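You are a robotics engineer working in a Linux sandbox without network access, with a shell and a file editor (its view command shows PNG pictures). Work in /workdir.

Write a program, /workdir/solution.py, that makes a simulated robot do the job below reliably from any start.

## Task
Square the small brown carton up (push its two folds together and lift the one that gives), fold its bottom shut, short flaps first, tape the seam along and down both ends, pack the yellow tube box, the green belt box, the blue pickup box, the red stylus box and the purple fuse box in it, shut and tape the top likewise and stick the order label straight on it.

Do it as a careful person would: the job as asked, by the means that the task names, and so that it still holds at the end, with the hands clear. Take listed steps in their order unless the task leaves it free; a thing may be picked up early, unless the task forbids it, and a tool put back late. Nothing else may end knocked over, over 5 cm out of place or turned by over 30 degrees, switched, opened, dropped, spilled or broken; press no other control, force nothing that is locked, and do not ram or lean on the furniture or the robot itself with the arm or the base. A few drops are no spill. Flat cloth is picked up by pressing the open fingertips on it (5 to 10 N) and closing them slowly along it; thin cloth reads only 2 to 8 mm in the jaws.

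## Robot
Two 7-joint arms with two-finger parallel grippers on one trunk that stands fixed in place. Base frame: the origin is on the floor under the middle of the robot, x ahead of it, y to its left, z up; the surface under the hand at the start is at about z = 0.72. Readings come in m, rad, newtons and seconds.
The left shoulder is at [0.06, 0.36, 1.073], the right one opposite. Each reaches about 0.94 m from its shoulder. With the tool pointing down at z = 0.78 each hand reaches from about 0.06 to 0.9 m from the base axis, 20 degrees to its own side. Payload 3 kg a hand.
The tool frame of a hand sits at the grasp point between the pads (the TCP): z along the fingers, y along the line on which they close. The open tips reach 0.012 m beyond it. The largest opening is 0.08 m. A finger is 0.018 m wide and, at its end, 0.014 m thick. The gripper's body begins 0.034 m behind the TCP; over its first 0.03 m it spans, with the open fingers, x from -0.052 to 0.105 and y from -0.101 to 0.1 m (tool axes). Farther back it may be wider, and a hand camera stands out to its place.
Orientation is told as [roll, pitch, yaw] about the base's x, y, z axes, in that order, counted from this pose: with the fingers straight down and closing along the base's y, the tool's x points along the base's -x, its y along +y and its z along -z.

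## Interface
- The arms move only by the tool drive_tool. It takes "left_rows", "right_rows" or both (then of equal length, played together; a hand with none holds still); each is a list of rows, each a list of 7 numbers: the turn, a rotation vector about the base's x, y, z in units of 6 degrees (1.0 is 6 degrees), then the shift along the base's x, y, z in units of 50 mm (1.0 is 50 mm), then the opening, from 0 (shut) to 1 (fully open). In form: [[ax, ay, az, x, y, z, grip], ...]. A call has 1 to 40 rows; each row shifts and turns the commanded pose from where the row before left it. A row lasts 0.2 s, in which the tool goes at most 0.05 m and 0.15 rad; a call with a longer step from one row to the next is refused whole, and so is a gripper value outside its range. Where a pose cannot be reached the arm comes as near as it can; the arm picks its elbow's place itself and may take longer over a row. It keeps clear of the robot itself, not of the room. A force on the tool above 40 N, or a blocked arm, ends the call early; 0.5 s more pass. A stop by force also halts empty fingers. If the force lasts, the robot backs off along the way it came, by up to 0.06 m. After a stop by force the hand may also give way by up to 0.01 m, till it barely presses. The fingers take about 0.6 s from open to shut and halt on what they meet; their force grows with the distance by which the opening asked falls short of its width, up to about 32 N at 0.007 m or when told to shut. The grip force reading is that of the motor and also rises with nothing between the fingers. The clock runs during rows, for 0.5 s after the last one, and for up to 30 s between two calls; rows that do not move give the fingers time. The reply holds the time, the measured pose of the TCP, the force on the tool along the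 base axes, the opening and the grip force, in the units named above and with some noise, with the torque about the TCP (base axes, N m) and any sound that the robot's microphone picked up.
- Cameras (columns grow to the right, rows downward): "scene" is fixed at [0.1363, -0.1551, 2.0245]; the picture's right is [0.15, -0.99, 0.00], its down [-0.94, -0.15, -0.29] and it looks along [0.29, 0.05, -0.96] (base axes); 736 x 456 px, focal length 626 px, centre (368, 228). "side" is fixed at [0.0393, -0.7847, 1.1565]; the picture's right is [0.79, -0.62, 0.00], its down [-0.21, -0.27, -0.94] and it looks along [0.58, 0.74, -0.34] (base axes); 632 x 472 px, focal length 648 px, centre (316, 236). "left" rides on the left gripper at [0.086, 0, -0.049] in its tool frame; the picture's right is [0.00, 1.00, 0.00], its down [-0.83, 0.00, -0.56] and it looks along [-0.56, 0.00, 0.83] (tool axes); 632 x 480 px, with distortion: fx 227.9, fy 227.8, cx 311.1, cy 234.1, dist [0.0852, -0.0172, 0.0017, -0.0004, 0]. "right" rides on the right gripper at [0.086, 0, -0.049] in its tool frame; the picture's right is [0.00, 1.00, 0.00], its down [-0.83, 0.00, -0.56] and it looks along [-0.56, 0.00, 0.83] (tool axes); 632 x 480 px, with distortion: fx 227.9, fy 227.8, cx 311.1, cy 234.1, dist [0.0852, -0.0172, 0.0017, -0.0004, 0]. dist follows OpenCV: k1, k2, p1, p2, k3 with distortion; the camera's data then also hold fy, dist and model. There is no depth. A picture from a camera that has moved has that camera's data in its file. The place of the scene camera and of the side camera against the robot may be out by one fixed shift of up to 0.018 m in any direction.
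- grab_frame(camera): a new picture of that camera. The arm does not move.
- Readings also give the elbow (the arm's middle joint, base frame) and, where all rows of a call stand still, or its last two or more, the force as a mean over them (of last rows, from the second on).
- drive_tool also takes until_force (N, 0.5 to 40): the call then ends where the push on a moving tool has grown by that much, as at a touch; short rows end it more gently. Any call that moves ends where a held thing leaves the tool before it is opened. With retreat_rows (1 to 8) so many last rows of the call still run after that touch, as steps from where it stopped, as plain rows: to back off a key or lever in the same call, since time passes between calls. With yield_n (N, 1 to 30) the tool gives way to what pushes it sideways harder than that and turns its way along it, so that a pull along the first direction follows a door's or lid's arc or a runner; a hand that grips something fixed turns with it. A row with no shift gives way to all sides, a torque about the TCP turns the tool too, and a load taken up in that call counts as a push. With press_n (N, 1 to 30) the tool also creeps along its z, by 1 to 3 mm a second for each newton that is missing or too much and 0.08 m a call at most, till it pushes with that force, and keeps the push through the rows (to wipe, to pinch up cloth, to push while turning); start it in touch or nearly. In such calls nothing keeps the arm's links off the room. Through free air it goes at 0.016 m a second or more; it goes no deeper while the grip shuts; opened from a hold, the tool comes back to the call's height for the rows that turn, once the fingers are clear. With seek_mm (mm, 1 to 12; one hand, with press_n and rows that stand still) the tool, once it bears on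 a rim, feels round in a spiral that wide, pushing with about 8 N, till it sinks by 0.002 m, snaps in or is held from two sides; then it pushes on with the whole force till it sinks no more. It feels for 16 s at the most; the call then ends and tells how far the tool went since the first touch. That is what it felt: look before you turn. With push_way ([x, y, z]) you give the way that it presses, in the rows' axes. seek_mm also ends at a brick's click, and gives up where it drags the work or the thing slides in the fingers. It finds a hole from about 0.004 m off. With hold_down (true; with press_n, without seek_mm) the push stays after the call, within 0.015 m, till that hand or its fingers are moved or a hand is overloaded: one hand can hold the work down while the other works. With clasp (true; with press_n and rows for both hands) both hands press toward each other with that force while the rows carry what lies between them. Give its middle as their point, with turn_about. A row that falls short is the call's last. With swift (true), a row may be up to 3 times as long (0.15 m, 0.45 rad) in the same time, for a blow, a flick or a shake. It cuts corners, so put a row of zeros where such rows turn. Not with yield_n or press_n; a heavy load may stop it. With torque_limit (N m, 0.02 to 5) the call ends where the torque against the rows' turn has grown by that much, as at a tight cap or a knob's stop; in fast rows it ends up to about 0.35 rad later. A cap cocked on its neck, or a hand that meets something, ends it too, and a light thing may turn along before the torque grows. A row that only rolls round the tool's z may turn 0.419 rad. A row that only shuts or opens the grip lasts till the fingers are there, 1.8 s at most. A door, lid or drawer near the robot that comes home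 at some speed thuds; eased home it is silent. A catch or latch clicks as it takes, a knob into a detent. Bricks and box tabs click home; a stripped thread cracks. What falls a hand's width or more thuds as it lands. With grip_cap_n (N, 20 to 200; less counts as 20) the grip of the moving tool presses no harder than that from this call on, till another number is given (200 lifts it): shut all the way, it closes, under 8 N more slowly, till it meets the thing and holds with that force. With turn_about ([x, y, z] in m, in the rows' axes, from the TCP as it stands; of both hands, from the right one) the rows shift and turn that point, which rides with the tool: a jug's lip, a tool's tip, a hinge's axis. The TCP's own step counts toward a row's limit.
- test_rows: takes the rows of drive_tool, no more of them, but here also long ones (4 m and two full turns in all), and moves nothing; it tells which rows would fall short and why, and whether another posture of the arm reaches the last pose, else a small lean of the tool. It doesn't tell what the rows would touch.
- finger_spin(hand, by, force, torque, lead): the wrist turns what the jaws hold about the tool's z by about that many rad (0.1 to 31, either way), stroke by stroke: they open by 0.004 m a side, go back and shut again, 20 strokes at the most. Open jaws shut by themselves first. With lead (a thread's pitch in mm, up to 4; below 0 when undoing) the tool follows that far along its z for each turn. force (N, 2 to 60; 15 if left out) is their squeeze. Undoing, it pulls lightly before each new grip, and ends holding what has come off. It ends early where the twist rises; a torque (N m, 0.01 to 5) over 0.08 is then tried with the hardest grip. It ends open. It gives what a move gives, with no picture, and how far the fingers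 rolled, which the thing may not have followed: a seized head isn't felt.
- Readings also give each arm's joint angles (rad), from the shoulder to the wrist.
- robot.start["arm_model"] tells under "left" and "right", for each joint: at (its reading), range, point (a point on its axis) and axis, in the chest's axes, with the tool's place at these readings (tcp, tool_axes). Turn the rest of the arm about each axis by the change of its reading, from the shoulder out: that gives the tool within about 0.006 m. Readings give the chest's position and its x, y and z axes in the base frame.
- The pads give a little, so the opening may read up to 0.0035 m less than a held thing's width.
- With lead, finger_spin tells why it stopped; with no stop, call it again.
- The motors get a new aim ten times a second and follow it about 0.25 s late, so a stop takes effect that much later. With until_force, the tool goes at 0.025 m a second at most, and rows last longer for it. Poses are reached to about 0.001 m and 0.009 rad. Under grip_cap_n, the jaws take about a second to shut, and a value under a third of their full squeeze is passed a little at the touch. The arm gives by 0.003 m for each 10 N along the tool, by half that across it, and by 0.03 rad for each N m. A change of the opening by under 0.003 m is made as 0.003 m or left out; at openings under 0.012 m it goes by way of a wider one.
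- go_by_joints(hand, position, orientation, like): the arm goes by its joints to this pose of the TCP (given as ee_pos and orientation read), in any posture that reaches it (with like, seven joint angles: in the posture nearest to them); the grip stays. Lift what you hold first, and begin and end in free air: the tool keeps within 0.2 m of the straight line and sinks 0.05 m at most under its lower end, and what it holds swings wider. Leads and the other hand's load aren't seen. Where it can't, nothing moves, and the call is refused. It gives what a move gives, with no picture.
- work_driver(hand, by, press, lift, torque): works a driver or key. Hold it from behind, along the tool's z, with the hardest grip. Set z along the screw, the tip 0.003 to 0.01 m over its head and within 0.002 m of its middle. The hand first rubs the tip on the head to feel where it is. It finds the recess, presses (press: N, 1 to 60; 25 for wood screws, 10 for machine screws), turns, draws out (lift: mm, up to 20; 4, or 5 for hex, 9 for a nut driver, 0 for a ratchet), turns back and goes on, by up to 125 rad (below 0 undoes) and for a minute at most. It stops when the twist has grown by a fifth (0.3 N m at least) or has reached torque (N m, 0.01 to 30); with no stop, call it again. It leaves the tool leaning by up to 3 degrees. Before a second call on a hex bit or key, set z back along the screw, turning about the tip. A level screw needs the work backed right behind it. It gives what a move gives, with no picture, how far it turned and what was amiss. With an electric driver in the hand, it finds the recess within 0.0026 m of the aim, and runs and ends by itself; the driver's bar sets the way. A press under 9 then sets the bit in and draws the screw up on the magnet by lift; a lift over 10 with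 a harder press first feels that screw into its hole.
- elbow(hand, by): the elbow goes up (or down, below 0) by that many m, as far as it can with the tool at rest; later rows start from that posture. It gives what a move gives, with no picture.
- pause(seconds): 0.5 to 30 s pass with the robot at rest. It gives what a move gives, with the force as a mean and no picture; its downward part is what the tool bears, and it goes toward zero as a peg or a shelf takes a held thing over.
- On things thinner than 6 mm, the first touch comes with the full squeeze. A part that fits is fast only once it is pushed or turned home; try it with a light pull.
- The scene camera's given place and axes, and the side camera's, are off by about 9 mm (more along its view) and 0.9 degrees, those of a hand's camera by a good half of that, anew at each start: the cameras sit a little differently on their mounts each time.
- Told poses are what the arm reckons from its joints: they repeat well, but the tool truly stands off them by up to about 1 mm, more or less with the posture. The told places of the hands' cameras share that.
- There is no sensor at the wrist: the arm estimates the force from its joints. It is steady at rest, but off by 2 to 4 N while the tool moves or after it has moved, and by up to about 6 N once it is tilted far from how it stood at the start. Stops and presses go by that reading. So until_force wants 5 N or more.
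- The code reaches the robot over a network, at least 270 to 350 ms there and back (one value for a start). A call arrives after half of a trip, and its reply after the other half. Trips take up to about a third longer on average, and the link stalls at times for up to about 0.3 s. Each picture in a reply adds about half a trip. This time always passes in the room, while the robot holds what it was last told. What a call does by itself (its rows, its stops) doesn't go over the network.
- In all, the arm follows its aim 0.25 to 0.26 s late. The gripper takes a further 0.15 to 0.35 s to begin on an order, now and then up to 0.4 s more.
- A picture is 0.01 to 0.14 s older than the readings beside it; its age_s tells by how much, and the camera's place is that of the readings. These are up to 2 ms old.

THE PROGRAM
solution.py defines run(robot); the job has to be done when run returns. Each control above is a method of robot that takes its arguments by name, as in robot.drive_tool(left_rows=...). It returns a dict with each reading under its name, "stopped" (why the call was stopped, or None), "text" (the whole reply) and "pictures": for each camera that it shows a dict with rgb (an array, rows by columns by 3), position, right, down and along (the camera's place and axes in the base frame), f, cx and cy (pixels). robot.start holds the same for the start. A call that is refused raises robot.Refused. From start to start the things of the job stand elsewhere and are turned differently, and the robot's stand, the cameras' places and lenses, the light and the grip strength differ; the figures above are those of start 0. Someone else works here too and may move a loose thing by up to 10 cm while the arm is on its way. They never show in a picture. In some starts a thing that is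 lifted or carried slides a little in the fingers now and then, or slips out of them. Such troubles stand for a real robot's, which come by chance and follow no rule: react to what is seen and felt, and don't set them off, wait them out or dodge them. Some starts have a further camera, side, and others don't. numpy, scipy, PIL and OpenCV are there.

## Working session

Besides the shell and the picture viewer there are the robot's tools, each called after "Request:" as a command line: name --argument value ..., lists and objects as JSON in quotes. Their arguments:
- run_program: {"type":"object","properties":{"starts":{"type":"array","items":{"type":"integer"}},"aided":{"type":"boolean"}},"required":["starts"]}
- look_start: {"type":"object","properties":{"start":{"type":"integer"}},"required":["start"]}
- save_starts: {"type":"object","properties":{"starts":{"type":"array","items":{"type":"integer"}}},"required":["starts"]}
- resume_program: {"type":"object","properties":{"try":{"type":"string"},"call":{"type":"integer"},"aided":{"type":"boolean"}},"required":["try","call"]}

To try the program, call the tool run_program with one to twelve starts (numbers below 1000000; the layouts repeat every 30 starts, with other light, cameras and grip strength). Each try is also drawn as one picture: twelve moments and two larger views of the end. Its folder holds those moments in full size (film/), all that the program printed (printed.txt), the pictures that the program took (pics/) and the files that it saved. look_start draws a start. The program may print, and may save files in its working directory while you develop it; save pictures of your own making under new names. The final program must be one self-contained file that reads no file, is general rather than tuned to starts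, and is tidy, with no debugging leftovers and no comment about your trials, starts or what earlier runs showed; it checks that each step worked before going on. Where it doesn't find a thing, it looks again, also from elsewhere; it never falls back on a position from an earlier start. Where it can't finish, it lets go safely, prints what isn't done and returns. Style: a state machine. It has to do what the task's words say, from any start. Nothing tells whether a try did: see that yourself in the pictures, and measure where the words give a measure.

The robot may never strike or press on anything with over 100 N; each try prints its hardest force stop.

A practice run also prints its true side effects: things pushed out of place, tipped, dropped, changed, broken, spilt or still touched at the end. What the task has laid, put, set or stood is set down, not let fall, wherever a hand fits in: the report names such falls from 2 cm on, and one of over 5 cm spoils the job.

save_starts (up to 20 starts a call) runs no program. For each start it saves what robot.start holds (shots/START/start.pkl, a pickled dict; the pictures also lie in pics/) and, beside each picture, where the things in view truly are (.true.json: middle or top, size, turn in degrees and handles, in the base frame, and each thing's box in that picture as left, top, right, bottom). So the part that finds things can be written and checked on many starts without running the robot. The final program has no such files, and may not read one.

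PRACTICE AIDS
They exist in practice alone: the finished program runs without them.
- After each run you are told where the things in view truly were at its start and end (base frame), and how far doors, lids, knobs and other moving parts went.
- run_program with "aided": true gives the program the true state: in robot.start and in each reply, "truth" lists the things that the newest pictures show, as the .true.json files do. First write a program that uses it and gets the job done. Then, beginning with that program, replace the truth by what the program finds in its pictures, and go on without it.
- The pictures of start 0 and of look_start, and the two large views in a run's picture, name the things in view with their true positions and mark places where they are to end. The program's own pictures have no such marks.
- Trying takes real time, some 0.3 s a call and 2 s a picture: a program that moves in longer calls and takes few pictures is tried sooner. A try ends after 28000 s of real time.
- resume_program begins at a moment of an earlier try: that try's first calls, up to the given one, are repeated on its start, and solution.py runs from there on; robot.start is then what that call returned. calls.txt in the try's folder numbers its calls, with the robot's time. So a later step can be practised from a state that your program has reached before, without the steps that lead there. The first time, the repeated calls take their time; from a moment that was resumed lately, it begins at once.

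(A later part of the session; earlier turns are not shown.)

```bash
cd /workdir; cat src/30_eyes.py; cat dev/vis.py; cat dev/h_truth.py dev/h_log.py dev/h_opt.py
```

```text
# ---------------------------------------------------------------------------------------- eyes

MOUNT_SPREAD = [0.004, 0.004, 0.008, 0.007, 0.007, 0.007]


def hand_blocks(pose, opening):
    """The parts of a hand, a little too large."""
    hand = Block(pose.p, pose.R)
    return ([hand.part((0, side * (opening / 2 + 0.015), -0.011), (0.022, 0.034, 0.05))
             for side in (1, -1)]
            + [hand.part((0, 0, -0.085), (0.056, 0.21, 0.104)),
               hand.part((0.093, 0, -0.06), (0.04, 0.04, 0.04)),
               hand.part((0, 0, -0.2), (0.1, 0.1, 0.14))])


def card_mask(view):
    return np.minimum(ramp(view.warm, 0.03, 0.21), ramp(view.yellow, 0.07, 0.3))


def table_mask(view):
    return ramp(view.yellow - view.warm, 0.12, 0.32) * (view.warm < 0)


def level_frame(x, y, yaw, z=BOARD_TOP):
    return Block(vec(x, y, z), rot(Z, yaw))


def plan(views, masks, middle, half, z, pitch):
    """A map of masks on a level plane, rows along x: their sum and how many views show each cell."""
    xs, ys = (np.arange(-h, h + pitch / 2, pitch) for h in half)
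    points = np.stack(np.broadcast_arrays(middle[0] + xs[:, None], middle[1] + ys, z), -1)
    shown = [view.shows(points) for view in views]
    total = sum(sample(mask, view.project(points)) * seen
                for view, mask, seen in zip(views, masks, shown))
    return points, total, sum(shown)


def coverage(view, mask, points):
    """How much more of a mask than of its background lies within the hull of some points."""
    hull = cv2.convexHull(np.clip(view.project(points), -999, 9999).astype(np.float32) / 4)
    small = mask[::4, ::4]
    inside = cv2.fillConvexPoly(np.zeros(small.shape, np.uint8), hull.round().astype(np.int32), 1)
    return (small[inside > 0] - 0.5).sum()


def flap_evidence(views, masks, carton):
    """How well the pictures show the edges of the flaps in work, and card between those edges."""
    panels = carton.panels()
    flaps, walls = panels[1::3], panels[::3]
    grid = np.array(list(itertools.product(np.linspace(-0.42, 0.42, 10), [0], (-0.1, 0.15, 0.4))))
    faces = np.vstack([flap.p + (grid * flap.size) @ flap.R.T for flap in flaps])
    level = np.repeat(np.abs(carton.flaps) > 70, len(grid))
    evidence = 0.0
    for view, mask in zip(views, masks):
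        _, pixels, normals = contours(view, flaps, walls, free=False)
        spots = pixels[:, None] + normals[:, None] * np.arange(-3, 4)[:, None]
        profiles = np.array([sample(c, spots) for c in (view.light, view.warm, view.yellow)])
        jumps = np.abs(profiles[..., 2:] - profiles[..., :-2]).sum(axis=0).max(axis=-1)
        evidence += (ramp(jumps, 0.06, 0.25) * sample(mask, spots[:, 0]) - 0.6).sum()
        shown = view.shows(faces + unit(view.p - carton.middle) * 0.008, flaps + walls)
        pixels = view.project(faces[shown])
        light = sample(view.light, pixels)
        dark = level[shown] * ramp(light.max(initial=0) - light, 0.9, 1.4)
        evidence += (sample(mask, pixels) - 1 - dark).sum()
    return evidence


def fit_carton(views, masks, guess, reaches):
    """The carton that fits best near a guess, and the support for it."""
    def carton(n):
        return Carton(guess.posture, *n[:4], tuple(n[4:]))

    def scene(n):
        panels = carton(n).panels()
        return [(view, mask, panels) for view, mask in zip(views, masks)]

    spread = [10] + [0.1] * 4 if guess.posture == "lying" else [1.5] + [4] * 4
    numbers, support = fit(scene, [guess.x, guess.y, guess.yaw, guess.skew, *guess.flaps],
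                           [0.02, 0.02, 8] + spread, reaches)
    return carton(numbers), support


def with_flaps_seen(views, masks, carton):
    """The carton with each flap at the angle that the pictures bear out best."""
    flaps = list(carton.flaps)
    for k in (2, 3, 0, 1):
        if k < 2 and min(flaps[2:]) > 70:       # hidden under the long flaps
            flaps[k] = 90
            continue

        def evidence(angle):
            turned = replace(carton, flaps=(*flaps[:k], angle, *flaps[k + 1:]))
            return flap_evidence(views, masks, turned) - min(10, abs(angle - flaps[k]) / 3)

        flaps[k] = max(range(-102 if k >= 2 else -30, 91, 4), key=evidence)
    return replace(carton, flaps=tuple(flaps))


def measure_carton(views, masks, guess):
    carton, support = fit_carton(views, masks, guess, (30, 20, 12, 8, 5, 3))
    if carton.posture in ("inverted", "upright"):
        carton = with_flaps_seen(views, masks, carton)
    return fit_carton(views, masks, carton, (6, 4, 3, 2))


class Eyes:
    """Finds things with the two hand cameras."""

    def __init__(self, arms):
        self.arms = arms
        self.mounts = {hand: np.zeros(6) for hand in HANDS}
        self.casts = {hand: np.zeros(2) for hand in HANDS}

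    def look(self, *hands):
        screens = [block for hand in HANDS
                   for block in hand_blocks(self.arms.pose(hand), self.arms.width(hand))]
        views = []
        for hand in hands:
            picture = self.arms.robot.grab_frame(camera=hand)["pictures"][hand]
            smooth = cv2.GaussianBlur(np.asarray(picture["rgb"], np.float32), (0, 0), 0.7)
            red, green, blue = cv2.split(np.log(smooth + 4))
            lens = np.array([[picture["f"], 0, picture["cx"]],
                             [0, picture.get("fy", picture["f"]), picture["cy"]], [0, 0, 1]])
            axes = frame(vec(*picture["along"]), vec(*picture["right"]))
            view = View(hand, vec(*picture["position"]), axes, lens,
                        vec(*picture.get("dist", [0] * 5)), green, red - green, green - blue, screens)
            views.append(view.corrected(self.mounts[hand], self.casts[hand]))
        return views

    def find_board(self, views):
        """Roughly: the board is a patch that is not green, with green table all round it."""
        masks = [ramp(-view.warm, 0.07, 0.13) * (view.yellow > 0.1) for view in views]
        points, total, count = plan(views, masks, (0.55, -0.1), (0.5, 0.8), BOARD_TOP, 0.005)
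        green = np.where(count > 0, total / np.maximum(count, 1) - 0.5, 0).astype(np.float32)
        cells = np.stack(np.meshgrid(np.arange(-60, 61), np.arange(-95, 96), [0], indexing="ij"), -1)
        best, board = 0.25, None
        for yaw in range(-24, 25, 2):
            gap = Block(np.zeros(3), rot(Z, yaw), BOARD_SIZE + Z).distance(cells[:, :, 0] * 0.005)
            kernel = (np.sign(gap) * (np.abs(gap) < 0.02)).astype(np.float32)
            match = cv2.filter2D(green, -1, 2 * kernel / np.abs(kernel).sum(),
                                 borderType=cv2.BORDER_CONSTANT)
            if match.max() > best:
                best = match.max()
                board = level_frame(*points.reshape(-1, 3)[match.argmax(), :2], yaw)
        return board

    def calibrate(self, views, board):
        """Find the cameras' errors, the board and the carton, so that all views agree on them."""
        spots = np.array([board.point(x, y, 0) for x in np.linspace(-0.15, 0.15, 30)
                          for y in np.linspace(-0.37, 0.37, 70)])
        for hand in HANDS:
            tints = np.hstack([[sample(channel, view.project(spots[view.shows(spots)]))
                                for channel in (view.warm, view.yellow)]
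                               for view in views if view.hand == hand])
            cast = np.zeros(2)
            for limit in (0.22, 0.12, 0.08):
                cast = np.median(tints[:, np.hypot(*(tints.T - cast).T) < limit], axis=1)
            self.casts[hand] = self.casts[hand] + cast
            views[:] = [view.corrected(cast=cast * (view.hand == hand)) for view in views]
        carton = self.find_flat_carton(views, board)
        boards, cards = [1 - table_mask(view) for view in views], [card_mask(view) for view in views]

        def remounted(n):
            return [view.corrected(n[:6] if view.hand == "left" else n[6:12]) for view in views]

        def scene(n):
            slab = furniture(level_frame(*n[12:15]))[:1]
            panels = replace(carton, x=n[15], y=n[16], yaw=n[17]).panels()
            return ([(view, mask, slab) for view, mask in zip(remounted(n), boards)]
                    + [(view, mask, panels) for view, mask in zip(remounted(n), cards)])

        start = [0] * 12 + [*board.p[:2], bearing(board.R[:, 0]), carton.x, carton.y, carton.yaw]
        n, support = fit(scene, start, MOUNT_SPREAD * 2 + [0.02, 0.02, 3] * 2, (14, 10, 6, 4, 3, 2, 2))
        self.support = support
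        views[:] = remounted(n)
        self.mounts = {"left": self.mounts["left"] + n[:6], "right": self.mounts["right"] + n[6:12]}
        return level_frame(*n[12:15]), replace(carton, x=n[15], y=n[16], yaw=n[17])

    def find_carton(self, views, expected, board):
        masks = [card_mask(view) for view in views]
        carton, self.support = measure_carton(views, masks, expected)
        return carton

    def find_flat_carton(self, views, board):
        points, total, count = plan(views, [card_mask(view) for view in views], board.p, (0.3, 0.4),
                                    BOARD_TOP + 0.007, 0.005)
        card = np.where(count > 0, total / np.maximum(count, 1) - 0.5, 0).astype(np.float32)
        match = cv2.blur(card, (67, 44))
        x, y, _ = points.reshape(-1, 3)[match.argmax()]
        return Carton("lying", x, y, 0, 88)


"""Replays recorded pictures through the program's Eyes."""
import sys,os,pickle,time,glob; sys.path.insert(0,'/workdir')
from dev.data import *
exec(open('/workdir/dev/prog.py').read()); exec(open('/workdir/dev/h_truth.py').read().split('class TrueEyes')[0])
def unflat(o):
    if isinstance(o,tuple) and len(o)==2 and o[0] in ('Block','Carton','Pose'): return globals()[o[0]](**{k:unflat(v) for k,v in o[1].items()})
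    if isinstance(o,dict): return {k:unflat(v) for k,v in o.items()}
    return o
class Replay:
    def __init__(s): s.robot=s; s.g={}
    def grab_frame(s,camera): return {'pictures':{camera:pic(s.g[camera]['path'])}}
    def pose(s,h): return unflat(next(iter(s.g.values()))['aim'])[h]
    def width(s,h): return s.pose(h).opening or 0.02
def look(eyes,gs):
    eyes.arms.g={g['cam']:g for g in gs}; return eyes.look(*[g['cam'] for g in gs])
def groups(d):
    out=[]
    for g in grabs(d):
        if g['cam']=='scene': continue
        if out and len(out[-1])==1 and g['n']==out[-1][0]['n']+1 and g['cam']!=out[-1][0]['cam']: out[-1].append(g)
        else: out.append([g])
    return out
def surveyed(*pre):
    for d in runs(*(pre or ('05','06','07','08'))):
        try: G=groups(d)
        except Exception: continue
        if len(G)>=3 and all(g[0]['state']=='survey' and len(g)==2 for g in G[:3]): yield d,G
def calibrated(d,G,fresh=False):
    f='/workdir/cal/'+d.split('/')[-1]+'.pkl'; e=Eyes(Replay())
    if fresh or not os.path.exists(f):
        v=look(e,G[0]); b0=e.find_board(v); v+=look(e,G[1])+look(e,G[2]); b,c=e.calibrate(v,b0)
        pickle.dump((e.mounts,e.casts,vars(b0),vars(b),c and vars(c)),open(f,'wb'))
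    e.mounts,e.casts,b0,b,c=pickle.load(open(f,'rb'))
    return e,Block(**b0),Block(**b),c and Carton(**c)
def draw(view,g,solids,color=(0,255,255),free=True,im=None,scale=1):
    if im is None: im=cv2.resize(cv2.imread(g['path']),None,fx=scale,fy=scale,interpolation=cv2.INTER_CUBIC)
    for p in contours(view,solids,free=free)[1]: cv2.circle(im,tuple(((p+0.5)*scale*8).astype(int).tolist()),6,color,-1,cv2.LINE_AA,3)
    return im
from tools.mont import mont


# ---- dev: truth-driven eyes
def true_carton(T,e):
    C=T['small brown carton']; f=vec(*C['centre']); W=[t for n,t in T.items() if n.endswith(' wall')]; w=max(W,key=lambda t:t['seen'])
    th=180-w['now'] if w['name'].endswith('back wall') else w['now']
    posture='lying' if f[2]<0.745 else 'upright' if f[2]<0.79 else 'inverted' if abs(f[2]-0.8415)<0.004 else 'on end'
    if posture=='lying':
        yaw=wrap(C['yaw']+90,180); m=f-azimuth(yaw+90)*0.0675*sincos(th)[1]
        return Carton(posture,m[0],m[1],yaw,90-th)
    y0=e.yaw if e and e.posture!='lying' else 100; yaw=y0+wrap(C['yaw']+90-y0,180); sk=(90-th)*(1 if posture=='inverted' else -1); L=azimuth(yaw); N=np.cross(Z,L)
    c=f+0.069*L-N*0.069*math.tan(math.radians(sk)); fl=list(e.flaps if e else (0,0,0,0)); end='top' if posture=='upright' else 'bottom'
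    for n,t in T.items():
        if n.endswith(end+' flap') and t['seen']>=C['seen']-2:
            d=vec(*t['pivot'])-c; a,b=d@N,d@L; fl[(0 if a>0 else 1) if abs(a)>abs(b) else (2 if b>0 else 3)]=t['now']
    if min(fl[2:])>75: fl[:2]=90,90
    return Carton(posture,c[0],c[1],yaw,sk,tuple(fl))
def true_board(T):
    if 'packing job board' in T: t=T['packing job board']; return Block(vec(*t['centre'][:2],0.73),rot(Z,t['yaw']+90))
    return Block(vec(*T['label feeder']['centre'][:2],0.73)-[0.101,-0.208,0],np.eye(3))
def true_box(T,name,board):
    t=T[name]; R=rot(Z,t['yaw']); p=vec(*t['centre'])
    if 3<t['tilt']<60:
        d=p-board.p; out=X*np.sign(d[0]) if abs(d[0])-0.165>abs(d[1])-0.39 else Y*np.sign(d[1]); R=rot(np.cross(Z,out),t['tilt'])@R
    return Block(p,R,vec(*t['size']))
class TrueEyes:
    def __init__(s,robot): s.robot=robot
    def look(s,*cams):
        if len(cams)==2: s.robot.grab_frame(camera='scene')
        return [s.robot.grab_frame(camera=c)['pictures'][c] for c in cams]
    def find_board(s,v): return true_board(_TRUTH)
    def calibrate(s,v,b): return true_board(_TRUTH),true_carton(_TRUTH,None)
    def find_carton(s,v,e,b): return true_carton(_TRUTH,e)
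    def find_box(s,v,name,board,expected=None):
        if name not in _TRUTH or _TRUTH[name]['seen']<s.robot.n-10: return None
        b=true_box(_TRUTH,name,board)
        if expected:
            alts=[Block(b.p,b.R@rot(Z,90*k),b.size[[k%2,1-k%2,2]]) for k in range(4)]
            b=min((a for a in alts if np.abs(a.size-expected.size).max()<0.002),key=lambda a:np.abs(a.R-expected.R).sum(),default=b)
        return b
    def find_gun(s,v,b):
        t=_TRUTH['red tape gun']; R=rot(Z,t['yaw']-180); return Block(vec(*t['centre'])+R@vec(0.028,0.016,0.015),R)
    def find_slide(s,v,m):
        g=(vec(*_TRUTH['red tape gun']['centre'])-m.p)@m.R; log('  slide',np.round(g*1000,1),_TRUTH['red tape gun']['seen'],s.robot.n); return vec(g[0]-0.028,0,0)
    def find_label(s,v,b):
        t=_TRUTH['order label']; return Block(vec(*t['centre']),rot(Z,t['yaw']+90))
    def taped(s,*a): log('  tape',{k:v for n,t in _TRUTH.items() if 'tape' in n for k,v in t.items() if k in('name','centre')}); return True
    def labelled(s,v,c): log('  label',_TRUTH['order label']); return True
    def shows_inside(s,v,c,name):
        t=_TRUTH[name]; d=vec(*t['centre'])-c.point(); log('  packed',name,'near %.3f left %.3f z %.3f yaw %.0f tilt %.0f'%(d@c.near,d@c.left,t['centre'][2],wrap(t['yaw']-c.yaw-90,180),t['tilt'])); return abs(d@c.near)<0.1 and abs(d@c.left)<0.07
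Eyes=TrueEyes


# ---- dev: logging, state saving, resuming
import pickle as _pk, base64 as _b64, time as _time
_LOG=open('log.txt','w'); _SAVED=[]; _GRABS=[]; _TRUTH={}
def log(*a): print(*a,file=_LOG,flush=True)
def _flat(o):
    if isinstance(o,(Block,Carton,Pose)): return (type(o).__name__,{k:_flat(v) for k,v in vars(o).items()})
    if isinstance(o,dict): return {k:_flat(v) for k,v in o.items()}
    return o
def _unflat(o):
    if isinstance(o,tuple) and len(o)==2 and o[0] in ('Block','Carton','Pose'): return globals()[o[0]](**{k:_unflat(v) for k,v in o[1].items()})
    if isinstance(o,dict): return {k:_unflat(v) for k,v in o.items()}
    return o
def _angles(T):
    o=[]
    for t in T:
        n=t['name']
        if n=='small brown carton': o.insert(0,f"C{t['centre']}y{t['yaw']:.0f}t{t['tilt']}")
        elif 'now' in t and 'carton' in n: o.append(''.join(w[0] for w in n.split()[3:])+f"{t['now']:.0f}")
    return ' '.join(sorted(o)).replace(', ',',')
class Spy:
    def __init__(s,robot): s._r=robot; s.start=robot.start; s.Refused=robot.Refused; s.t=robot.start.get('t',0); s.n=0; s.job=None; s.state=''; s.see(robot.start)
    def see(s,r):
        for t in r.get('truth',[]): _TRUTH[t['name']]=dict(t,seen=s.n)
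    def __getattr__(s,name):
        f=getattr(s._r,name)
        def call(**k):
            s.n+=1
            try: r=f(**k)
            except s.Refused as e: log('  #%d'%s.n,name,'REFUSED',e); raise
            s.t=r.get('t',s.t); s.see(r)
            if name=='grab_frame':
                j=s.job; _GRABS.append(dict(n=s.n,cam=k['camera'],state=s.state,t=s.t,truth=dict(_TRUTH),carton=_flat(j.carton),aim=_flat(j.arms.aim),packed=list(j.packed),done=set(j.done)))
                _pk.dump(_GRABS,open('grabs.pkl','wb'))
            elif name=='test_rows':
                if 'fall short' in r['text']: log('  #%d'%s.n,'test:',r['text'][:150].replace('\n',' '))
            else:
                extra=[l[:170] for l in r['text'].split('\n') if l.startswith('heard') or 'reach' in l]
                hs=[h for h in HANDS if h+'_rows' in k or k.get('hand')==h]
                log('  #%d t%.0f'%(s.n,s.t),name[:5],*[f"{h[0]}{r[h+'_ee_pos']}F{np.round(r[h+'_wrist_force']).astype(int).tolist()}w{r[h+'_gripper_width']}".replace(', ',',') for h in hs],r['stopped'] or '',*extra,_angles(r.get('truth',[])))
            return r
        return call
_KEEP=('board','carton','boxes','packed','done','gun_home','gun_slide')
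def _traced(name):
    f=getattr(Job,name)
    def g(self):
        spy=self.arms.robot; spy.state=name
        _SAVED.append(dict(n=spy.n,t=spy.t,state=name,aim=_flat(self.arms.aim),eyes=_flat({k:v for k,v in vars(self.eyes).items() if k!='robot'}),truth=dict(_TRUTH),**{k:_pk.loads(_pk.dumps(_flat(getattr(self,k)))) for k in _KEEP}))
        _pk.dump(_SAVED,open('states.pkl','wb'))
        c=self.carton
        log('[%d] %s t=%.0f'%(len(_SAVED)-1,name,spy.t),c and '%s %.3f %.3f y%.1f s%.0f %s'%(c.posture,c.x,c.y,c.yaw,c.skew,np.round(c.flaps).astype(int)))
        if name==STOP_AT[0] and (STOP_AT[1] is None or c.posture==STOP_AT[1]): raise SystemExit
        try: return f(self)
        except Trouble as e:
            log('  TROUBLE',e); _TROUBLES.append(e)
            if len(_TROUBLES)>MAX_TROUBLES:
                for cam in ('scene','left','right'): spy.grab_frame(camera=cam)
                print('stop at',name,e); raise SystemExit
            raise
    setattr(Job,name,g)
for _n in 'survey assess clear square stand fold_short fold_long tape inspect_tape tip_over set_upright spread pack label inspect_label shift'.split():
    if hasattr(Job,_n): _traced(_n)
_move0=Arms.move
def _move(self,left=None,right=None,**o):
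    r=_move0(self,left,right,**o); j=self.robot.job; out=[]
    for h,p in zip(HANDS,(left,right)):
        if p:
            m,a=self.pose(h),self.aim[h]; out.append(h[0]+'e'+str(np.round((m.p-a.p)*1000,1).tolist())+str(np.round(np.degrees(rotvec(m.R@a.R.T)),1).tolist()))
    if j.gun_slide is not None and right:
        m=self.pose('right'); c=j.carton; d=m.p+m.R@(ROLLER+j.gun_slide)-c.point(); g=_TRUTH.get('red tape gun')
        out.append('roller l%.1f n%.1f u%.1f'%(d@c.left*1000,d@c.near*1000,d[2]*1000))
        F=self.force('right'); out.append('Fn%.1f Fz%.1f Tz%.2f'%(F@c.near,F[2],vec(*self.reading['right_ft_torque'])@m.R[:,2]))
        if g['seen']==self.robot.n: out.append('gun'+str(np.round((vec(*g['centre'])-m.p)@m.R*1000).astype(int).tolist()))
    log('  #%d ~'%self.robot.n,' '.join(out).replace(', ',','))
    return r
def _stepwise(self,left=None,right=None,**o):
    if self.robot.state not in STEPWISE or o: return _move(self,left,right,**o)
    for a,b in itertools.zip_longest(left or [],right or []):
        if a or b: _move(self,a and [a],b and [b])
Arms.move=_stepwise; STEPWISE=()
STOP_AT=(None,None); MAX_TROUBLES=0; _TROUBLES=[]; RESUME=None
def run(robot):
    spy=Spy(robot); j=spy.job=Job(spy); first='survey'
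    if RESUME:
        S=_pk.loads(_b64.b64decode(RESUME)); first=S['state']; spy.n=S['n']; j.arms.aim=_unflat(S['aim']); vars(j.eyes).update(_unflat(S['eyes']))
        for k,v in S['truth'].items(): _TRUTH.setdefault(k,v)
        for k in _KEEP: setattr(j,k,_unflat(S[k]))
        if 'true_carton' in globals() and j.carton and j.carton.posture!='on end': j.carton=true_carton(_TRUTH,j.carton)
    try: j.run(first)
    except SystemExit: pass
    log('END t=%.0f'%spy.t)
STOP_AT=(None,None); MAX_TROUBLES=3
```

```bash
cd /workdir; cat src/60_job.py
```

```text
# ----------------------------------------------------------------------------------------- job

STEPS = ("square the carton up", "fold its bottom shut", "tape its bottom", "pack the boxes",
         "fold its top shut", "tape its top", "stick the label on")
TRIES = {"assess": 60, "pack": 12, "clear": 10, "fold_short": 7, "fold_long": 6, "tape": 5}
OTHER_TRIES = 4


class Job:
    """The state machine: each state is a method that returns the name of the next one."""

    def __init__(self, robot):
        self.arms = Arms(robot)
        self.eyes = Eyes(self.arms)
        self.board = self.carton = None
        self.boxes = {}         # where the boxes outside the carton were last seen
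        self.packed = []
        self.done = set()
        self.gun_home = None    # the grasp on the gun where it first lay
        self.gun_slide = None   # how far it has slid in the right hand, while that holds it

    def run(self, state):
        visits = Counter()
        while state != "finished":
            visits[state] += 1
            if visits[state] > TRIES.get(state, OTHER_TRIES):
                print(f"Giving up: '{state}' did not succeed.")
                break
            try:
                state = getattr(self, state)()
            except Trouble as trouble:
                print(f"In '{state}': {trouble}")
                self.withdraw()
                state = "assess" if self.carton else "survey"
        missing = [step for step in STEPS if step not in self.done]
        if missing:
            self.withdraw()
            print("Not done: " + "; ".join(missing) + ".")
        else:
            print("The carton is packed, taped and labelled.")

    # Looking

    def survey(self):
        """Find the board, calibrate the hand cameras on it, and find the carton and the boxes."""
        arms, eyes = self.arms, self.eyes
        arms.travel(Pose(vec(0.44, 0.14, 1.06), downward(-X), OPEN),
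                    Pose(vec(0.44, -0.32, 1.06), downward(-X), OPEN))
        views = eyes.look(*HANDS)
        board = eyes.find_board(views)
        if board is None:
            raise Trouble("the board is not in sight")
        middle = Carton("lying", *board.point(-0.02, 0.04, 0)[:2], 0, 88)
        arms.travel(lookout(middle, 1), lookout(middle, -1))
        views += eyes.look(*HANDS)
        arms.travel(Pose(board.point(-0.06, 0.25, 0.24), downward(-X), OPEN),
                    Pose(board.point(-0.09, -0.19, 0.25), downward(-X), OPEN))
        views += eyes.look(*HANDS)
        self.board, self.carton = eyes.calibrate(views, board)
        if self.carton is None:
            raise Trouble("the carton is not in sight")
        for name in ITEMS:
            self.boxes[name] = eyes.find_box(views, name, self.board)
        return self.next_step()

    def assess(self):
        """Look at the carton from both sides and choose what to do with it."""
        self.arms.travel(lookout(self.carton, 1), lookout(self.carton, -1))
        self.see_carton(*HANDS)
        return self.next_step()

    def see_carton(self, *cameras):
        views = self.eyes.look(*cameras)
        carton = self.eyes.find_carton(views, self.carton, self.board)
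        if carton is None:
            raise Trouble("the carton is not in sight")
        self.carton = carton
        return views

    def next_step(self):
        carton = self.carton
        short, long = carton.flaps[:2], carton.flaps[2:]
        if carton.posture == "lying":
            if any(box is None or self.in_the_way(box) for box in self.boxes.values()):
                return "clear"
            if abs(carton.skew) > 14:
                return "square"
            self.done.add(STEPS[0])
            return "stand"
        if carton.posture == "on end":
            return "set_upright"
        upright = carton.posture == "upright"
        if min(long) > 80:
            if STEPS[5 if upright else 2] not in self.done:
                return "inspect_tape"
            return "label" if upright else "tip_over"
        if upright and len(self.packed) < len(ITEMS):
            return "spread" if max(long) > -60 else "pack"
        return "fold_short" if min(short) < 50 else "fold_long"

    def withdraw(self):
        """Let go safely and take both hands up."""
        arms = self.arms
        for attempt in (self.return_gun, lambda: self.raise_hand("left"),
                        lambda: self.raise_hand("right")):
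            try:
                attempt()
            except Trouble as trouble:
                print(f"While withdrawing: {trouble}")
        arms.settle(*HANDS)

    def raise_hand(self, hand):
        pose = self.arms.aim[hand]
        free = pose.but(opening=min(OPEN, self.arms.width(hand) + 0.01), wait=0.2)
        clear = free.back(0.05).but(speed=SLOW, wait=0)
        above = clear.at_height(max(1.05, clear.p[2])).but(speed=FAST)
        self.arms.move(**{hand: [free, clear, above, above.but(R=downward(-X))]}, grip_cap_n=200)

    # Erecting

    def workplace(self, posture):
        """The carton at the place on the board where both arms get at it best."""
        x, y = self.board.p[:2]
        low = posture == "upright"      # a low carton has to be farther from the leaflet
        ahead = np.interp(x, [0.46, 0.51, 0.61], [-0.054, -0.055, -0.055] if low
                          else [-0.02, -0.042, -0.055])
        left = np.clip(np.interp(x, [0.51, 0.66], [0.04, -0.04]) - y, 0.02, 0.08)
        x, y, _ = self.board.point(ahead, left, 0)
        yaw = np.interp(x + 0.15 * y, [0.44, 0.555, 0.605], [121, 97, 88])
        return Carton(posture, x, y, yaw)

    def square(self):
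        left, right = squaring_paths(self.carton)
        self.arms.move(left[:3], right[:3])
        self.arms.move(left[3:], right[3:])
        shift = self.carton.left * WIDTH * (0.245 - sincos(self.carton.skew)[0] / 2)
        self.carton = replace(self.carton, x=self.carton.x + shift[0], y=self.carton.y + shift[1],
                              skew=5.0)
        return "assess"

    def pinch(self, path):
        """Follow a path with the left hand and shut it on a flap."""
        self.arms.move(path + [path[-1].but(opening=SHUT, wait=0.4)])
        if not 0.0015 < self.arms.width("left") < 0.006:
            raise Trouble("the flap is not between the fingers")

    def stand(self):
        """Take the lying carton by its upper bottom flap and stand it on its head."""
        carton, goal = self.carton, self.workplace("inverted")
        goal.yaw += 4       # folding the short flaps turns it back
        start, R = carton.middle, carton.R
        s, c = sincos(carton.skew)
        grasp = Pose(start + R @ vec(WIDTH / 2 * c + CARD / 2, -WIDTH / 2 * s, HEIGHT / 2 + 0.048),
                     frame(-R[:, 2], R[:, 1]), 0.048)
        over = Pose(grasp.p + vec(-0.07, 0, 0.1), rot(R[:, 1], 45) @ grasp.R, 0.048)
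        self.arms.move([Pose(over.p + vec(0.05, 0.1, 0.06), downward(-X), 0.048)],
                       [lookout(goal, -1, 0.3)])
        self.arms.unwind("left", over + Z * 0.03, ELBOW_AHEAD)
        self.pinch([grasp.back(0.05), grasp.but(speed=0.08)])

        def held(pitch, share, z, **how):
            Q = rot(Z, (goal.yaw - carton.yaw) * share) @ rot(R[:, 1], pitch)
            place = start + (goal.middle - start) * min(1, pitch / 90)
            return carried(grasp, start, vec(place[0], place[1], z), Q, **how)

        low = goal.middle[2]
        down = held(90, 1, low, speed=GENTLE)
        self.arms.move([held(0, 0, start[2] + 0.04, speed=SLOW), held(20, 0.05, 0.88),
                        held(45, 0.15, 0.89), held(70, 0.3, 0.88), held(90, 0.45, 0.868),
                        held(90, 1, 0.865), held(90, 1, low + 0.012, speed=SLOW), down,
                        down.but(opening=0.032, wait=0.2), (down + Z * 0.07).but(speed=0.15)])
        self.carton = replace(goal, skew=carton.skew)
        return "assess"

    def tip_over(self):
        """Tilt the taped carton away, pinch the flap that rises, and lay the carton on its end."""
        arms, carton, tilt = self.arms, self.carton, 27
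        left, near = carton.left, carton.near
        foot = vec(carton.x, carton.y, BOARD_TOP)
        edge, Q = foot - near * 0.099, rot(left, tilt)

        def pressing(angle, press, **how):
            point = edge + rot(left, angle) @ (near * 0.028 - left * 0.01 + Z * (0.157 - press))
            return tip(point, downward(-near), 0.048, x=-FINGER_EDGE, **how)

        grasp = Pose(edge + Q @ near * 0.196 + left * LONG_HINGE - near * 0.028 - Z * 0.011,
                     frame(-near, Z), 0.032)
        over = Pose(grasp.p + near * 0.06 + Z * 0.15, rot(left, 45) @ grasp.R, 0.032)
        arms.move([Pose(over.p + Z * 0.07 + left * 0.05, downward(azimuth(carton.yaw - 45))), over,
                   grasp.back(0.08) + Z * 0.03, grasp.back(0.08)],
                  [None, pressing(0, -0.12) - left * 0.1, pressing(0, -0.06)])
        arms.move(right=[pressing(0, -0.012, speed=0.08, wait=0.2)])
        arms.settle("right")
        arms.move(right=[pressing(0, 0.004, speed=GENTLE, wait=0.2)])
        arms.move(right=[pressing(angle, 0.004, speed=0.06) for angle in (3, 6, 10, 15, 20, 24, tilt)])
        self.pinch([grasp.back(0.04).but(speed=0.15), grasp.but(speed=0.06)])
        goal = self.workplace("on end")
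        start = edge + Q @ (foot + Z * 0.0785 - edge)
        end = goal.middle

        def held(angle, place, **how):
            share = (angle - tilt) / (90 - tilt)
            R = rot(Z, wrap(goal.yaw - carton.yaw) * share) @ rot(left, angle - tilt)
            return carried(grasp, start, place, R, **how)

        down = held(90, end, speed=GENTLE)
        arms.move([None, None, held(tilt, start + Z * 0.02), held(60, end + Z * 0.055),
                   held(90, end + Z * 0.03), held(90, end + Z * 0.012), down,
                   down.but(opening=0.032, wait=0.2), down.back(0.06).but(speed=0.15)],
                  [pressing(tilt, 0) + Z * 0.05 - left * 0.02, lookout(carton, -1, 0.3)])
        x, y, _ = end - goal.near * 0.0335
        self.carton = replace(goal, x=x, y=y, skew=-carton.skew)
        return "set_upright"

    def set_upright(self):
        """Pinch a top flap of the carton that lies on its end and stand it on its bottom."""
        carton, goal = self.carton, self.workplace("upright")
        left, near = carton.left, carton.near
        start, end = carton.middle + near * 0.0335, goal.middle + Z * 0.0335
        grasp = Pose(start + near * 0.063 + left * LONG_HINGE + Z * 0.019,
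                     rot(left, 10) @ frame(-near, Z), 0.048)

        def held(angle, place, **how):
            R = rot(Z, wrap(goal.yaw - carton.yaw) * angle / 90) @ rot(left, angle)
            return carried(grasp, start, place, R, **how)

        self.pinch([carried(grasp.back(0.065), start, start + Z * 0.06, rot(left, 20),
                            opening=0.048), grasp.back(0.055), grasp.but(speed=0.08)])
        down = held(90, end, speed=GENTLE)
        self.arms.move([held(0, start + Z * 0.04), held(45, (start + end) / 2 + Z * 0.063),
                        held(90, end + Z * 0.055), held(90, end + Z * 0.012), down,
                        down.but(opening=0.024, wait=0.2), down.back(0.1).but(speed=0.15)])
        self.carton = replace(goal, skew=carton.skew)
        return "assess"

    # Flaps

    def fold_short(self):
        carton = self.carton
        peak, hold = (106, 3.0) if carton.posture == "upright" else (120, 1.0)
        side = 1 if carton.y > -0.1 or carton.x < 0.54 else -1
        worker, other = HANDS[::side]
        self.arms.move(**{other: [lookout(carton, -side, 0.28)]})
        for end, angle in ((-1, carton.flaps[1]), (1, carton.flaps[0])):
            if angle < 50:
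                self.arms.move(**{worker: short_flap_path(carton, side, end, peak, hold)})
        self.carton = replace(carton, flaps=(62, 62) + carton.flaps[2:])
        return "assess"

    def fold_long(self):
        """Fold the long flaps over the short ones, one hand always holding down what is shut."""
        arms, carton = self.arms, self.carton
        left, upright = carton.left, carton.posture == "upright"
        if upright:
            rising = sweeping_path(carton, -1, 58, lambda angle: np.interp(
                angle, [-70, -20, 30], [0.05, 0, -0.048]))
            shutting = [long_flap_push(carton, -1, angle, -0.048, 0.052) for angle in (72, 86)]
            shutting.append(long_flap_push(carton, -1, 90, -0.048, 0.052, -0.004, GENTLE))
            pinning = sweeping_path(carton, 1, 60, lambda angle: -0.03)
            pinning += [long_flap_push(carton, 1, 30, -0.03, gap=0.02, speed=FAST),
                        Pose(carton.point(0.17, 0.05, 0.13), downward(azimuth(carton.yaw + 45), 5)),
                        seam_pin(carton, -25, 0.06) + left * 0.02, seam_pin(carton, -25, 0.04),
                        seam_pin(carton, -25, 0.004, speed=SLOW)]
            pinning += [seam_pin(carton, angle, speed=SLOW) for angle in (0, 20, 40, 60, 75, 87)]
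            pinning.append(seam_pin(carton, 90, -0.007, speed=GENTLE))
        else:
            rising = dragging_path(carton, -1, 60)
            shutting = [long_flap_drag(carton, -1, angle) for angle in (75, 88)]
            pinning = dragging_path(carton, 1, 90) + [long_flap_drag(carton, 1, 90, 0.0065, GENTLE)]
        hold = tip(carton.point(0.029, 0, 0.001 - SHORT_DROP), downward(left, 12), OPEN,
                   x=FINGER_EDGE, speed=0.08)
        arms.move([(hold + Z * 0.1).but(speed=FAST), (hold + Z * 0.04).but(speed=0.15), hold], rising)
        arms.move([(hold + Z * 0.04 + left * 0.005).but(speed=FAST),
                   (hold + Z * 0.1 + left * 0.05).but(speed=FAST)], [None, None] + shutting)
        arms.move(pinning)
        lifted = (shutting[-1] + Z * 0.03 - left * 0.01).but(speed=SLOW)
        arms.move(right=[lifted, (lifted + Z * 0.09 - left * 0.12).but(speed=FAST),
                         lookout(carton, -1, 0.2)])
        arms.settle("right")
        self.carton = replace(carton, flaps=(90, 90, 90, 90))
        self.see_carton("right")
        if min(self.carton.flaps[2:]) < 80:
            raise Trouble("the long flaps are not shut")
        self.done.add(STEPS[4 if upright else 1])
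        return "tape"

    def spread(self):
        carton = self.carton
        self.arms.move(spreading_path(carton, 1), spreading_path(carton, -1))
        self.carton = replace(carton, flaps=carton.flaps[:2] + (-85, -85))
        return "assess"

    # Tape

    def take_gun(self):
        """Grip the handle with a finger against the roll, which braces the gun in the hand."""
        arms = self.arms
        arms.travel(right=Pose(self.board.point(-0.03, -0.3, 0.22), downward(-X), OPEN))
        gun = self.eyes.find_gun(self.eyes.look("right"), self.board)
        if gun is None:
            raise Trouble("the tape gun is not in sight")
        grasp = Pose(gun.p, gun.R @ downward(-X), 0.044)
        self.gun_home = self.gun_home or grasp.but(opening=None)
        behind, grasp = grasp - grasp.R[:, 0] * 0.008, grasp + grasp.R[:, 0] * 0.001
        arms.move(right=[behind + Z * 0.1, behind + Z * 0.02, behind.but(speed=0.04),
                         grasp.but(speed=GENTLE), grasp.but(opening=SHUT, wait=0.4)])
        if abs(arms.width("right") - 0.022) > 0.004:
            raise Trouble("the gun's handle is not between the fingers")
        self.gun_slide = np.zeros(3)
        lifting = gun_lifting(grasp)
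        arms.move(right=lifting + [lifting[-1].at_height(1.0) + X * 0.02, self.gun_beside()])

    def gun_beside(self):
        pose = gun_pose(self.carton, 0, 0, 0.05, 90, FAST) - self.carton.left * 0.22
        return pose.at_height(max(1.0, pose.p[2]))

    def see_gun_in_hand(self):
        """Measure how far the gun has slid in the fingers."""
        slide = self.eyes.find_slide(self.eyes.look("right"), self.arms.pose("right"))
        if slide is None:
            raise Trouble("the gun does not lie straight in the hand")
        self.gun_slide = slide

    def return_gun(self):
        """Lay the gun back in its place, if the right hand has it."""
        arms, slide, self.gun_slide = self.arms, self.gun_slide, None
        if slide is None or arms.width("right") < 0.01:
            return
        home = self.gun_home - self.gun_home.R @ slide
        now, beside = arms.aim["right"].but(opening=None), self.gun_beside()
        steep, *lowering = [pose + Z * 0.001 for pose in gun_lifting(home)[::-1]]
        down = (home + Z * 0.001).but(speed=GENTLE, wait=0.2)
        path = [steep.at_height(1.0).but(speed=FAST) + X * 0.02, steep + Z * 0.012,
                steep.but(speed=GENTLE)]
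        if (now.p - beside.p) @ self.carton.left > 0.05:
            path = [now.at_height(beside.p[2] + 0.03).but(speed=SLOW), beside] + path
        arms.move(right=path + lowering + [down, down.but(opening=0.044), home + Z * 0.2])
        arms.unwind("right", Pose(home.p + vec(-0.04, 0.04, 0.28), downward(-X)))

    def tape(self):
        """Run the gun up the far end, along the seam and down the near end, and cut the tape."""
        arms, carton = self.arms, self.carton

        def at(*place, **how):
            return gun_pose(carton, self.gun_slide, *place, **how)

        if arms.aim["left"].p[2] > carton.rim + 0.04:
            arms.move([seam_pin(carton, 90, 0.1), seam_pin(carton, 90, 0.015),
                       seam_pin(carton, 90, -0.007, speed=GENTLE)])
        for again in (True, True, False):
            self.take_gun()
            arms.move(right=[at(-0.135, 0.04, 97, speed=FAST, wait=0.2)])
            self.see_gun_in_hand()
            if not again or self.gun_slide[0] < 0.003:
                break
            self.return_gun()
        for press in (0.014, 0.025, 0.04):      # the roller has to press hard to lay tape
            wall = press - END_WALL
            arms.move(right=[at(-0.127, -0.03, 97, speed=0.12), at(-0.122, -0.064, 97, speed=SLOW),
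                             at(wall, -0.064, 97, speed=GENTLE, wait=0.4), at(wall, -0.033, 97)])
            if "rip" in arms.heard:
                break
        else:
            raise Trouble("the tape did not catch")
        arms.move(right=[at(wall, -0.008, 97), at(-0.105, 0.016, 97), at(-0.088, 0.016, 88),
                         at(-0.085, 0.009, 87, speed=GENTLE), at(-0.05, 0.009, 86)])
        pin = arms.aim["left"].but(opening=OPEN)
        arms.move([pin + Z * 0.05, pin + Z * 0.07 + carton.left * 0.14,
                   side_pin(carton, 0.05) + carton.left * 0.04, None,
                   side_pin(carton, 0.01, speed=SLOW), side_pin(carton, -0.006, speed=GENTLE)],
                  [None, None, None, at(0.04, 0.0085, 85, speed=SLOW)])
        wall = END_WALL - 0.009
        arms.move(right=[at(0.097, 0.008, 82), at(0.112, 0.009, 72), at(0.125, 0.002, 52, speed=SLOW),
                         at(0.123, -0.012, 30, speed=SLOW, wait=0.2)])
        arms.move(right=[at(wall, -0.02, 30, speed=GENTLE), at(wall, -0.057, 30, speed=0.03, wait=0.2)])
        arms.move(right=[at(0.114, -0.061, 44), at(0.118, -0.064, 53, wait=0.4)])
        arms.move(right=[at(0.16, -0.045, 55, speed=0.15), at(0.16, 0.1, 80, speed=0.15)])
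        arms.move([side_pin(carton, 0.06) + carton.left * 0.03], [None, self.gun_beside()])
        arms.travel(lookout(carton, 1, 0.2))
        self.return_gun()
        return "inspect_tape"

    def inspect_tape(self):
        """Look at the seam and at both ends."""
        carton = self.carton
        poses = []
        for side in (1, -1):
            way = unit(carton.left * 0.6 - carton.near) * side
            poses.append(Pose(carton.point(0, 0, 0.14) + way * 0.15, downward(way), OPEN))
        self.arms.travel(*poses)
        views = self.see_carton(*HANDS)
        self.arms.travel(lookout(carton, 1), lookout(carton, -1))
        if min(self.carton.flaps[2:]) > 80:
            if not self.eyes.taped(views, self.carton):
                print("The tape is not complete; laying another strip.")
                return "tape"
            self.done.add(STEPS[5 if carton.posture == "upright" else 2])
        return self.next_step()

    # Boxes

    def obstacles(self, but, carton=None):
        others = [box for name, box in self.boxes.items() if box and name != but]
        return furniture(self.board) + (carton or self.carton).panels() + others

    def in_the_way(self, box):
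        """Whether a box lies where the carton or the hands around it have to go."""
        edge = max(0.235, self.workplace("upright").y - self.board.p[1] + 0.15)
        return ((box.corners() - self.board.p) @ self.board.R[:, 1]).min() < edge

    def search_box(self, name):
        """Look over the board, from one place after another, till a box is found."""
        for x, y in ((-0.06, 0.28), (0.05, 0.4), (-0.16, 0.4), (0.0, 0.1), (-0.12, -0.05)):
            self.arms.travel(Pose(self.board.point(x, y, 0.3), downward(-X), OPEN))
            box = self.eyes.find_box(self.eyes.look("left"), name, self.board)
            if box:
                self.boxes[name] = box
                return box
        raise Trouble(f"the {name} is not in sight")

    def hover(self, name, grips):
        """Go above a box with the best of some grips that the arm can take, and look at it again.

        Returns that grip, or None if there is none.
        """
        for _ in range(3):
            box = self.boxes[name] or self.search_box(name)
            for grip in ranked(grips(box), box, self.obstacles(name))[:12]:
                pose = grip.pose(box)
                above = pose.back(0.09)
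                path = [above.at_height(max(above.p[2], 0.95)), above]
                if self.arms.reaches("left", path + [pose]):
                    break
            else:
                return None
            self.arms.move(path)
            self.arms.settle("left")
            seen = self.eyes.find_box(self.eyes.look("left"), name, self.board, box)
            self.boxes[name] = seen
            if seen and np.abs(seen.corners() - box.corners()).max() < 0.012:
                return grip
            self.arms.move(path[:1])
        raise Trouble(f"the {name} is not where it was seen")

    def pick(self, name, grip):
        """Take the box under the left hand and lift it."""
        arms, box = self.arms, self.boxes[name]
        pose = grip.pose(box)
        arms.move([pose.back(0.03)])
        self.boxes[name] = None
        if arms.move([pose.but(speed=GENTLE)], until_force=8):
            raise Trouble(f"the fingers met something at the {name}")
        arms.move([pose.but(opening=SHUT, wait=0.4)], grip_cap_n=20)
        if abs(arms.width("left") - grip.width(box)) > 0.006:
            raise Trouble(f"the {name} is not between the fingers")
        arms.move([Pose(pose.p + Z * 0.03, pose.R, speed=SLOW), Pose(pose.p, pose.R).at_height(0.93)])

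    def put(self, pose):
        """Set the box in the left hand down, and rise from it."""
        arms = self.arms
        arms.move([(pose + Z * 0.02).but(speed=0.15)])
        arms.move([pose.but(speed=GENTLE)], until_force=7)
        free = arms.aim["left"].but(opening=arms.width("left") + 0.01)
        arms.move([free.but(wait=0.2), free.back(0.03).but(speed=SLOW),
                   free.back(0.03).at_height(0.96)], grip_cap_n=200)

    def parking(self, name, box, grip):
        """Free places beside the work for a held box, as it would lie there, the best first."""
        later = replace(self.workplace("upright"), flaps=(0, 0, -80, -80))
        obstacles = self.obstacles(name) + later.panels()
        level = replace(grip, roll=0.0, yaw=0.0)
        places = []
        for x, y, yaw in itertools.product((-0.1, -0.04, 0.02, 0.08), (0.31, 0.46), (0, -90, 180)):
            z = box.size[2] / 2 + (0 if y < BOARD_SIZE[1] / 2 else TABLE_TOP - BOARD_TOP)
            spot = Block(self.board.point(x, y, z), rot(Z, yaw - 90 * grip.quarter_turns + 180),
                         box.size)
            gap = min(block.distance(spot.p) for block in obstacles[2:]) - max(box.size) / 2
            if gap < 0.025 or self.in_the_way(spot):
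                continue
            cost = effort(level.pose(spot), obstacles)
            if cost is not None and ranked(packing_grips(spot, ITEMS[name]) or [level], spot, obstacles):
                places.append((cost + np.linalg.norm(spot.p - box.p), spot))
        return [(spot, level.pose(spot)) for _, spot in sorted(places, key=lambda pair: pair[0])]

    def shift_box(self, name):
        """Move a box to a place where it is out of the way and easy to take."""
        grip = self.hover(name, moving_grips)
        if grip is None:
            raise Trouble(f"there is no way to take the {name}")
        places = self.parking(name, self.boxes[name], grip)
        if not places:
            raise Trouble(f"there is no free place for the {name}")
        self.pick(name, grip)
        spot, pose = places[0]
        pose = (pose + Z * 0.001).but(opening=None)
        self.arms.move([pose.at_height(0.93)])
        self.put(pose)
        self.boxes[name] = spot

    def clear(self):
        """Move the boxes out of the space that the work needs."""
        self.arms.move(right=[lookout(self.carton, -1, 0.3).but(R=downward(-X))])
        for name in ITEMS:
            if self.in_the_way(self.boxes[name] or self.search_box(name)):
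                self.shift_box(name)
        return "assess"

    def pack(self):
        """Put the next box in its place in the carton."""
        arms = self.arms
        name = next(name for name in ITEMS if name not in self.packed)
        item = ITEMS[name]
        if np.linalg.norm(arms.aim["right"].p - lookout(self.carton, -1, 0.25).p) > 0.03:
            arms.move(right=[lookout(self.carton, -1, 0.25)])
        grip = self.hover(name, lambda box: packing_grips(box, item))
        if grip is None:
            self.shift_box(name)
            return "pack"

        def place(carton):
            reach = packing_reach(item)
            z = BOARD_TOP + 2 * CARD + item.base + item.size[2] + 0.001 - grip.depth + FINGER_TIP
            pose = Pose(carton.point(item.left, reach), downward(carton.near * -np.sign(reach)))
            return pose.at_height(max(z, carton.rim - 0.031))

        self.pick(name, grip)
        arms.move([place(self.carton).at_height(0.94)])
        arms.settle("left")
        self.see_carton("right", "left")
        self.put(place(self.carton))
        arms.settle("left")
        if not self.eyes.shows_inside(self.eyes.look("left"), self.carton, name):
            raise Trouble(f"the {name} is not in the carton")
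        self.packed.append(name)
        if len(self.packed) < len(ITEMS):
            return "pack"
        self.done.add(STEPS[3])
        return "assess"

    # Label

    def label(self):
        """Lay the label beside the seam with the right hand and press it on with the left."""
        arms, carton = self.arms, self.carton
        left, near = carton.left, carton.near
        arms.travel(right=Pose(self.board.point(-0.02, -0.208, 0.24), downward(-Y), OPEN))
        label = self.eyes.find_label(self.eyes.look("right"), self.board)
        if label is None:
            raise Trouble("the label is not in sight")
        R = label.R @ rot(Y, 50) @ frame(X, -Y)
        grasp = tip(label.point(-0.033, 0, 0.001), R, 0.032)
        shut = grasp.but(opening=SHUT, speed=0.02)
        arms.move(right=[grasp.back(0.06) + Z * 0.05, grasp.back(0.03).but(speed=SLOW),
                         grasp.but(speed=0.05, wait=0.2)])
        arms.move(right=[shut.but(wait=0.4), shut + vec(0.002, 0, 0.004),
                         (shut + vec(0.005, 0, 0.01)).but(wait=0.4)])
        middle, (s, c) = carton.point(0.036, 0, 0.002), sincos(50)
        R = frame(-near * c - Z * s, -left)

        def laying(angle, up=0.0, **how):
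            sine, cosine = sincos(angle)
            return tip(middle - near * 0.045 + 0.06 * (near * cosine + Z * sine)
                       + 0.019 * (near * c + Z * s) + Z * up, R, **how)

        way = unit(left - near)
        pin = tip(middle - near * 0.028, downward(way, 35), SHUT, x=FINGER_EDGE)
        arms.move([None, None, pin + way * 0.12 + Z * 0.12, pin + way * 0.07 + Z * 0.07],
                  [(shut + vec(0.01, 0, 0.035)).but(speed=0.06),
                   (shut + vec(-0.05, 0, 0.12)).but(speed=0.15), laying(55, 0.05), laying(55, 0.008)])
        laid = laying(2, speed=0.06, wait=0.2)
        arms.move([None] * 5 + [(pin + way * 0.005 + Z * 0.012).but(speed=SLOW),
                                (pin - Z * 0.004).but(speed=GENTLE, wait=0.2)],
                  [laying(angle, speed=0.06) for angle in (55, 40, 25, 12)] + [laid])
        free = laid.but(opening=0.01, speed=0.02, wait=0.4)
        arms.move(right=[free] + [free + near * d + Z * 0.002 for d in (0.006, 0.012, 0.025)]
                  + [(free + near * 0.04 + Z * 0.02).but(speed=0.06, wait=0),
                     (free + near * 0.04 + Z * 0.15 - left * 0.2).but(speed=FAST, wait=0)])
        path = [pin + Z * 0.025]
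        for along in (0.0, 0.03):
            press = tip(middle + near * along, downward(left), SHUT)
            path += [press + Z * 0.02, (press + Z * 0.008).but(speed=SLOW),
                     (press - Z * 0.003).but(speed=0.012, wait=0.4),
                     (press + Z * 0.02).but(speed=SLOW)]
        arms.move(path + [path[-1] + Z * 0.08])
        return "inspect_label"

    def inspect_label(self):
        self.arms.travel(lookout(self.carton, 1), lookout(self.carton, -1))
        views = self.see_carton(*HANDS)
        if not self.eyes.labelled(views, self.carton):
            raise Trouble("the label is not straight on the carton")
        self.done.add(STEPS[6])
        return "finished"


def run(robot):
    Job(robot).run("survey")
```

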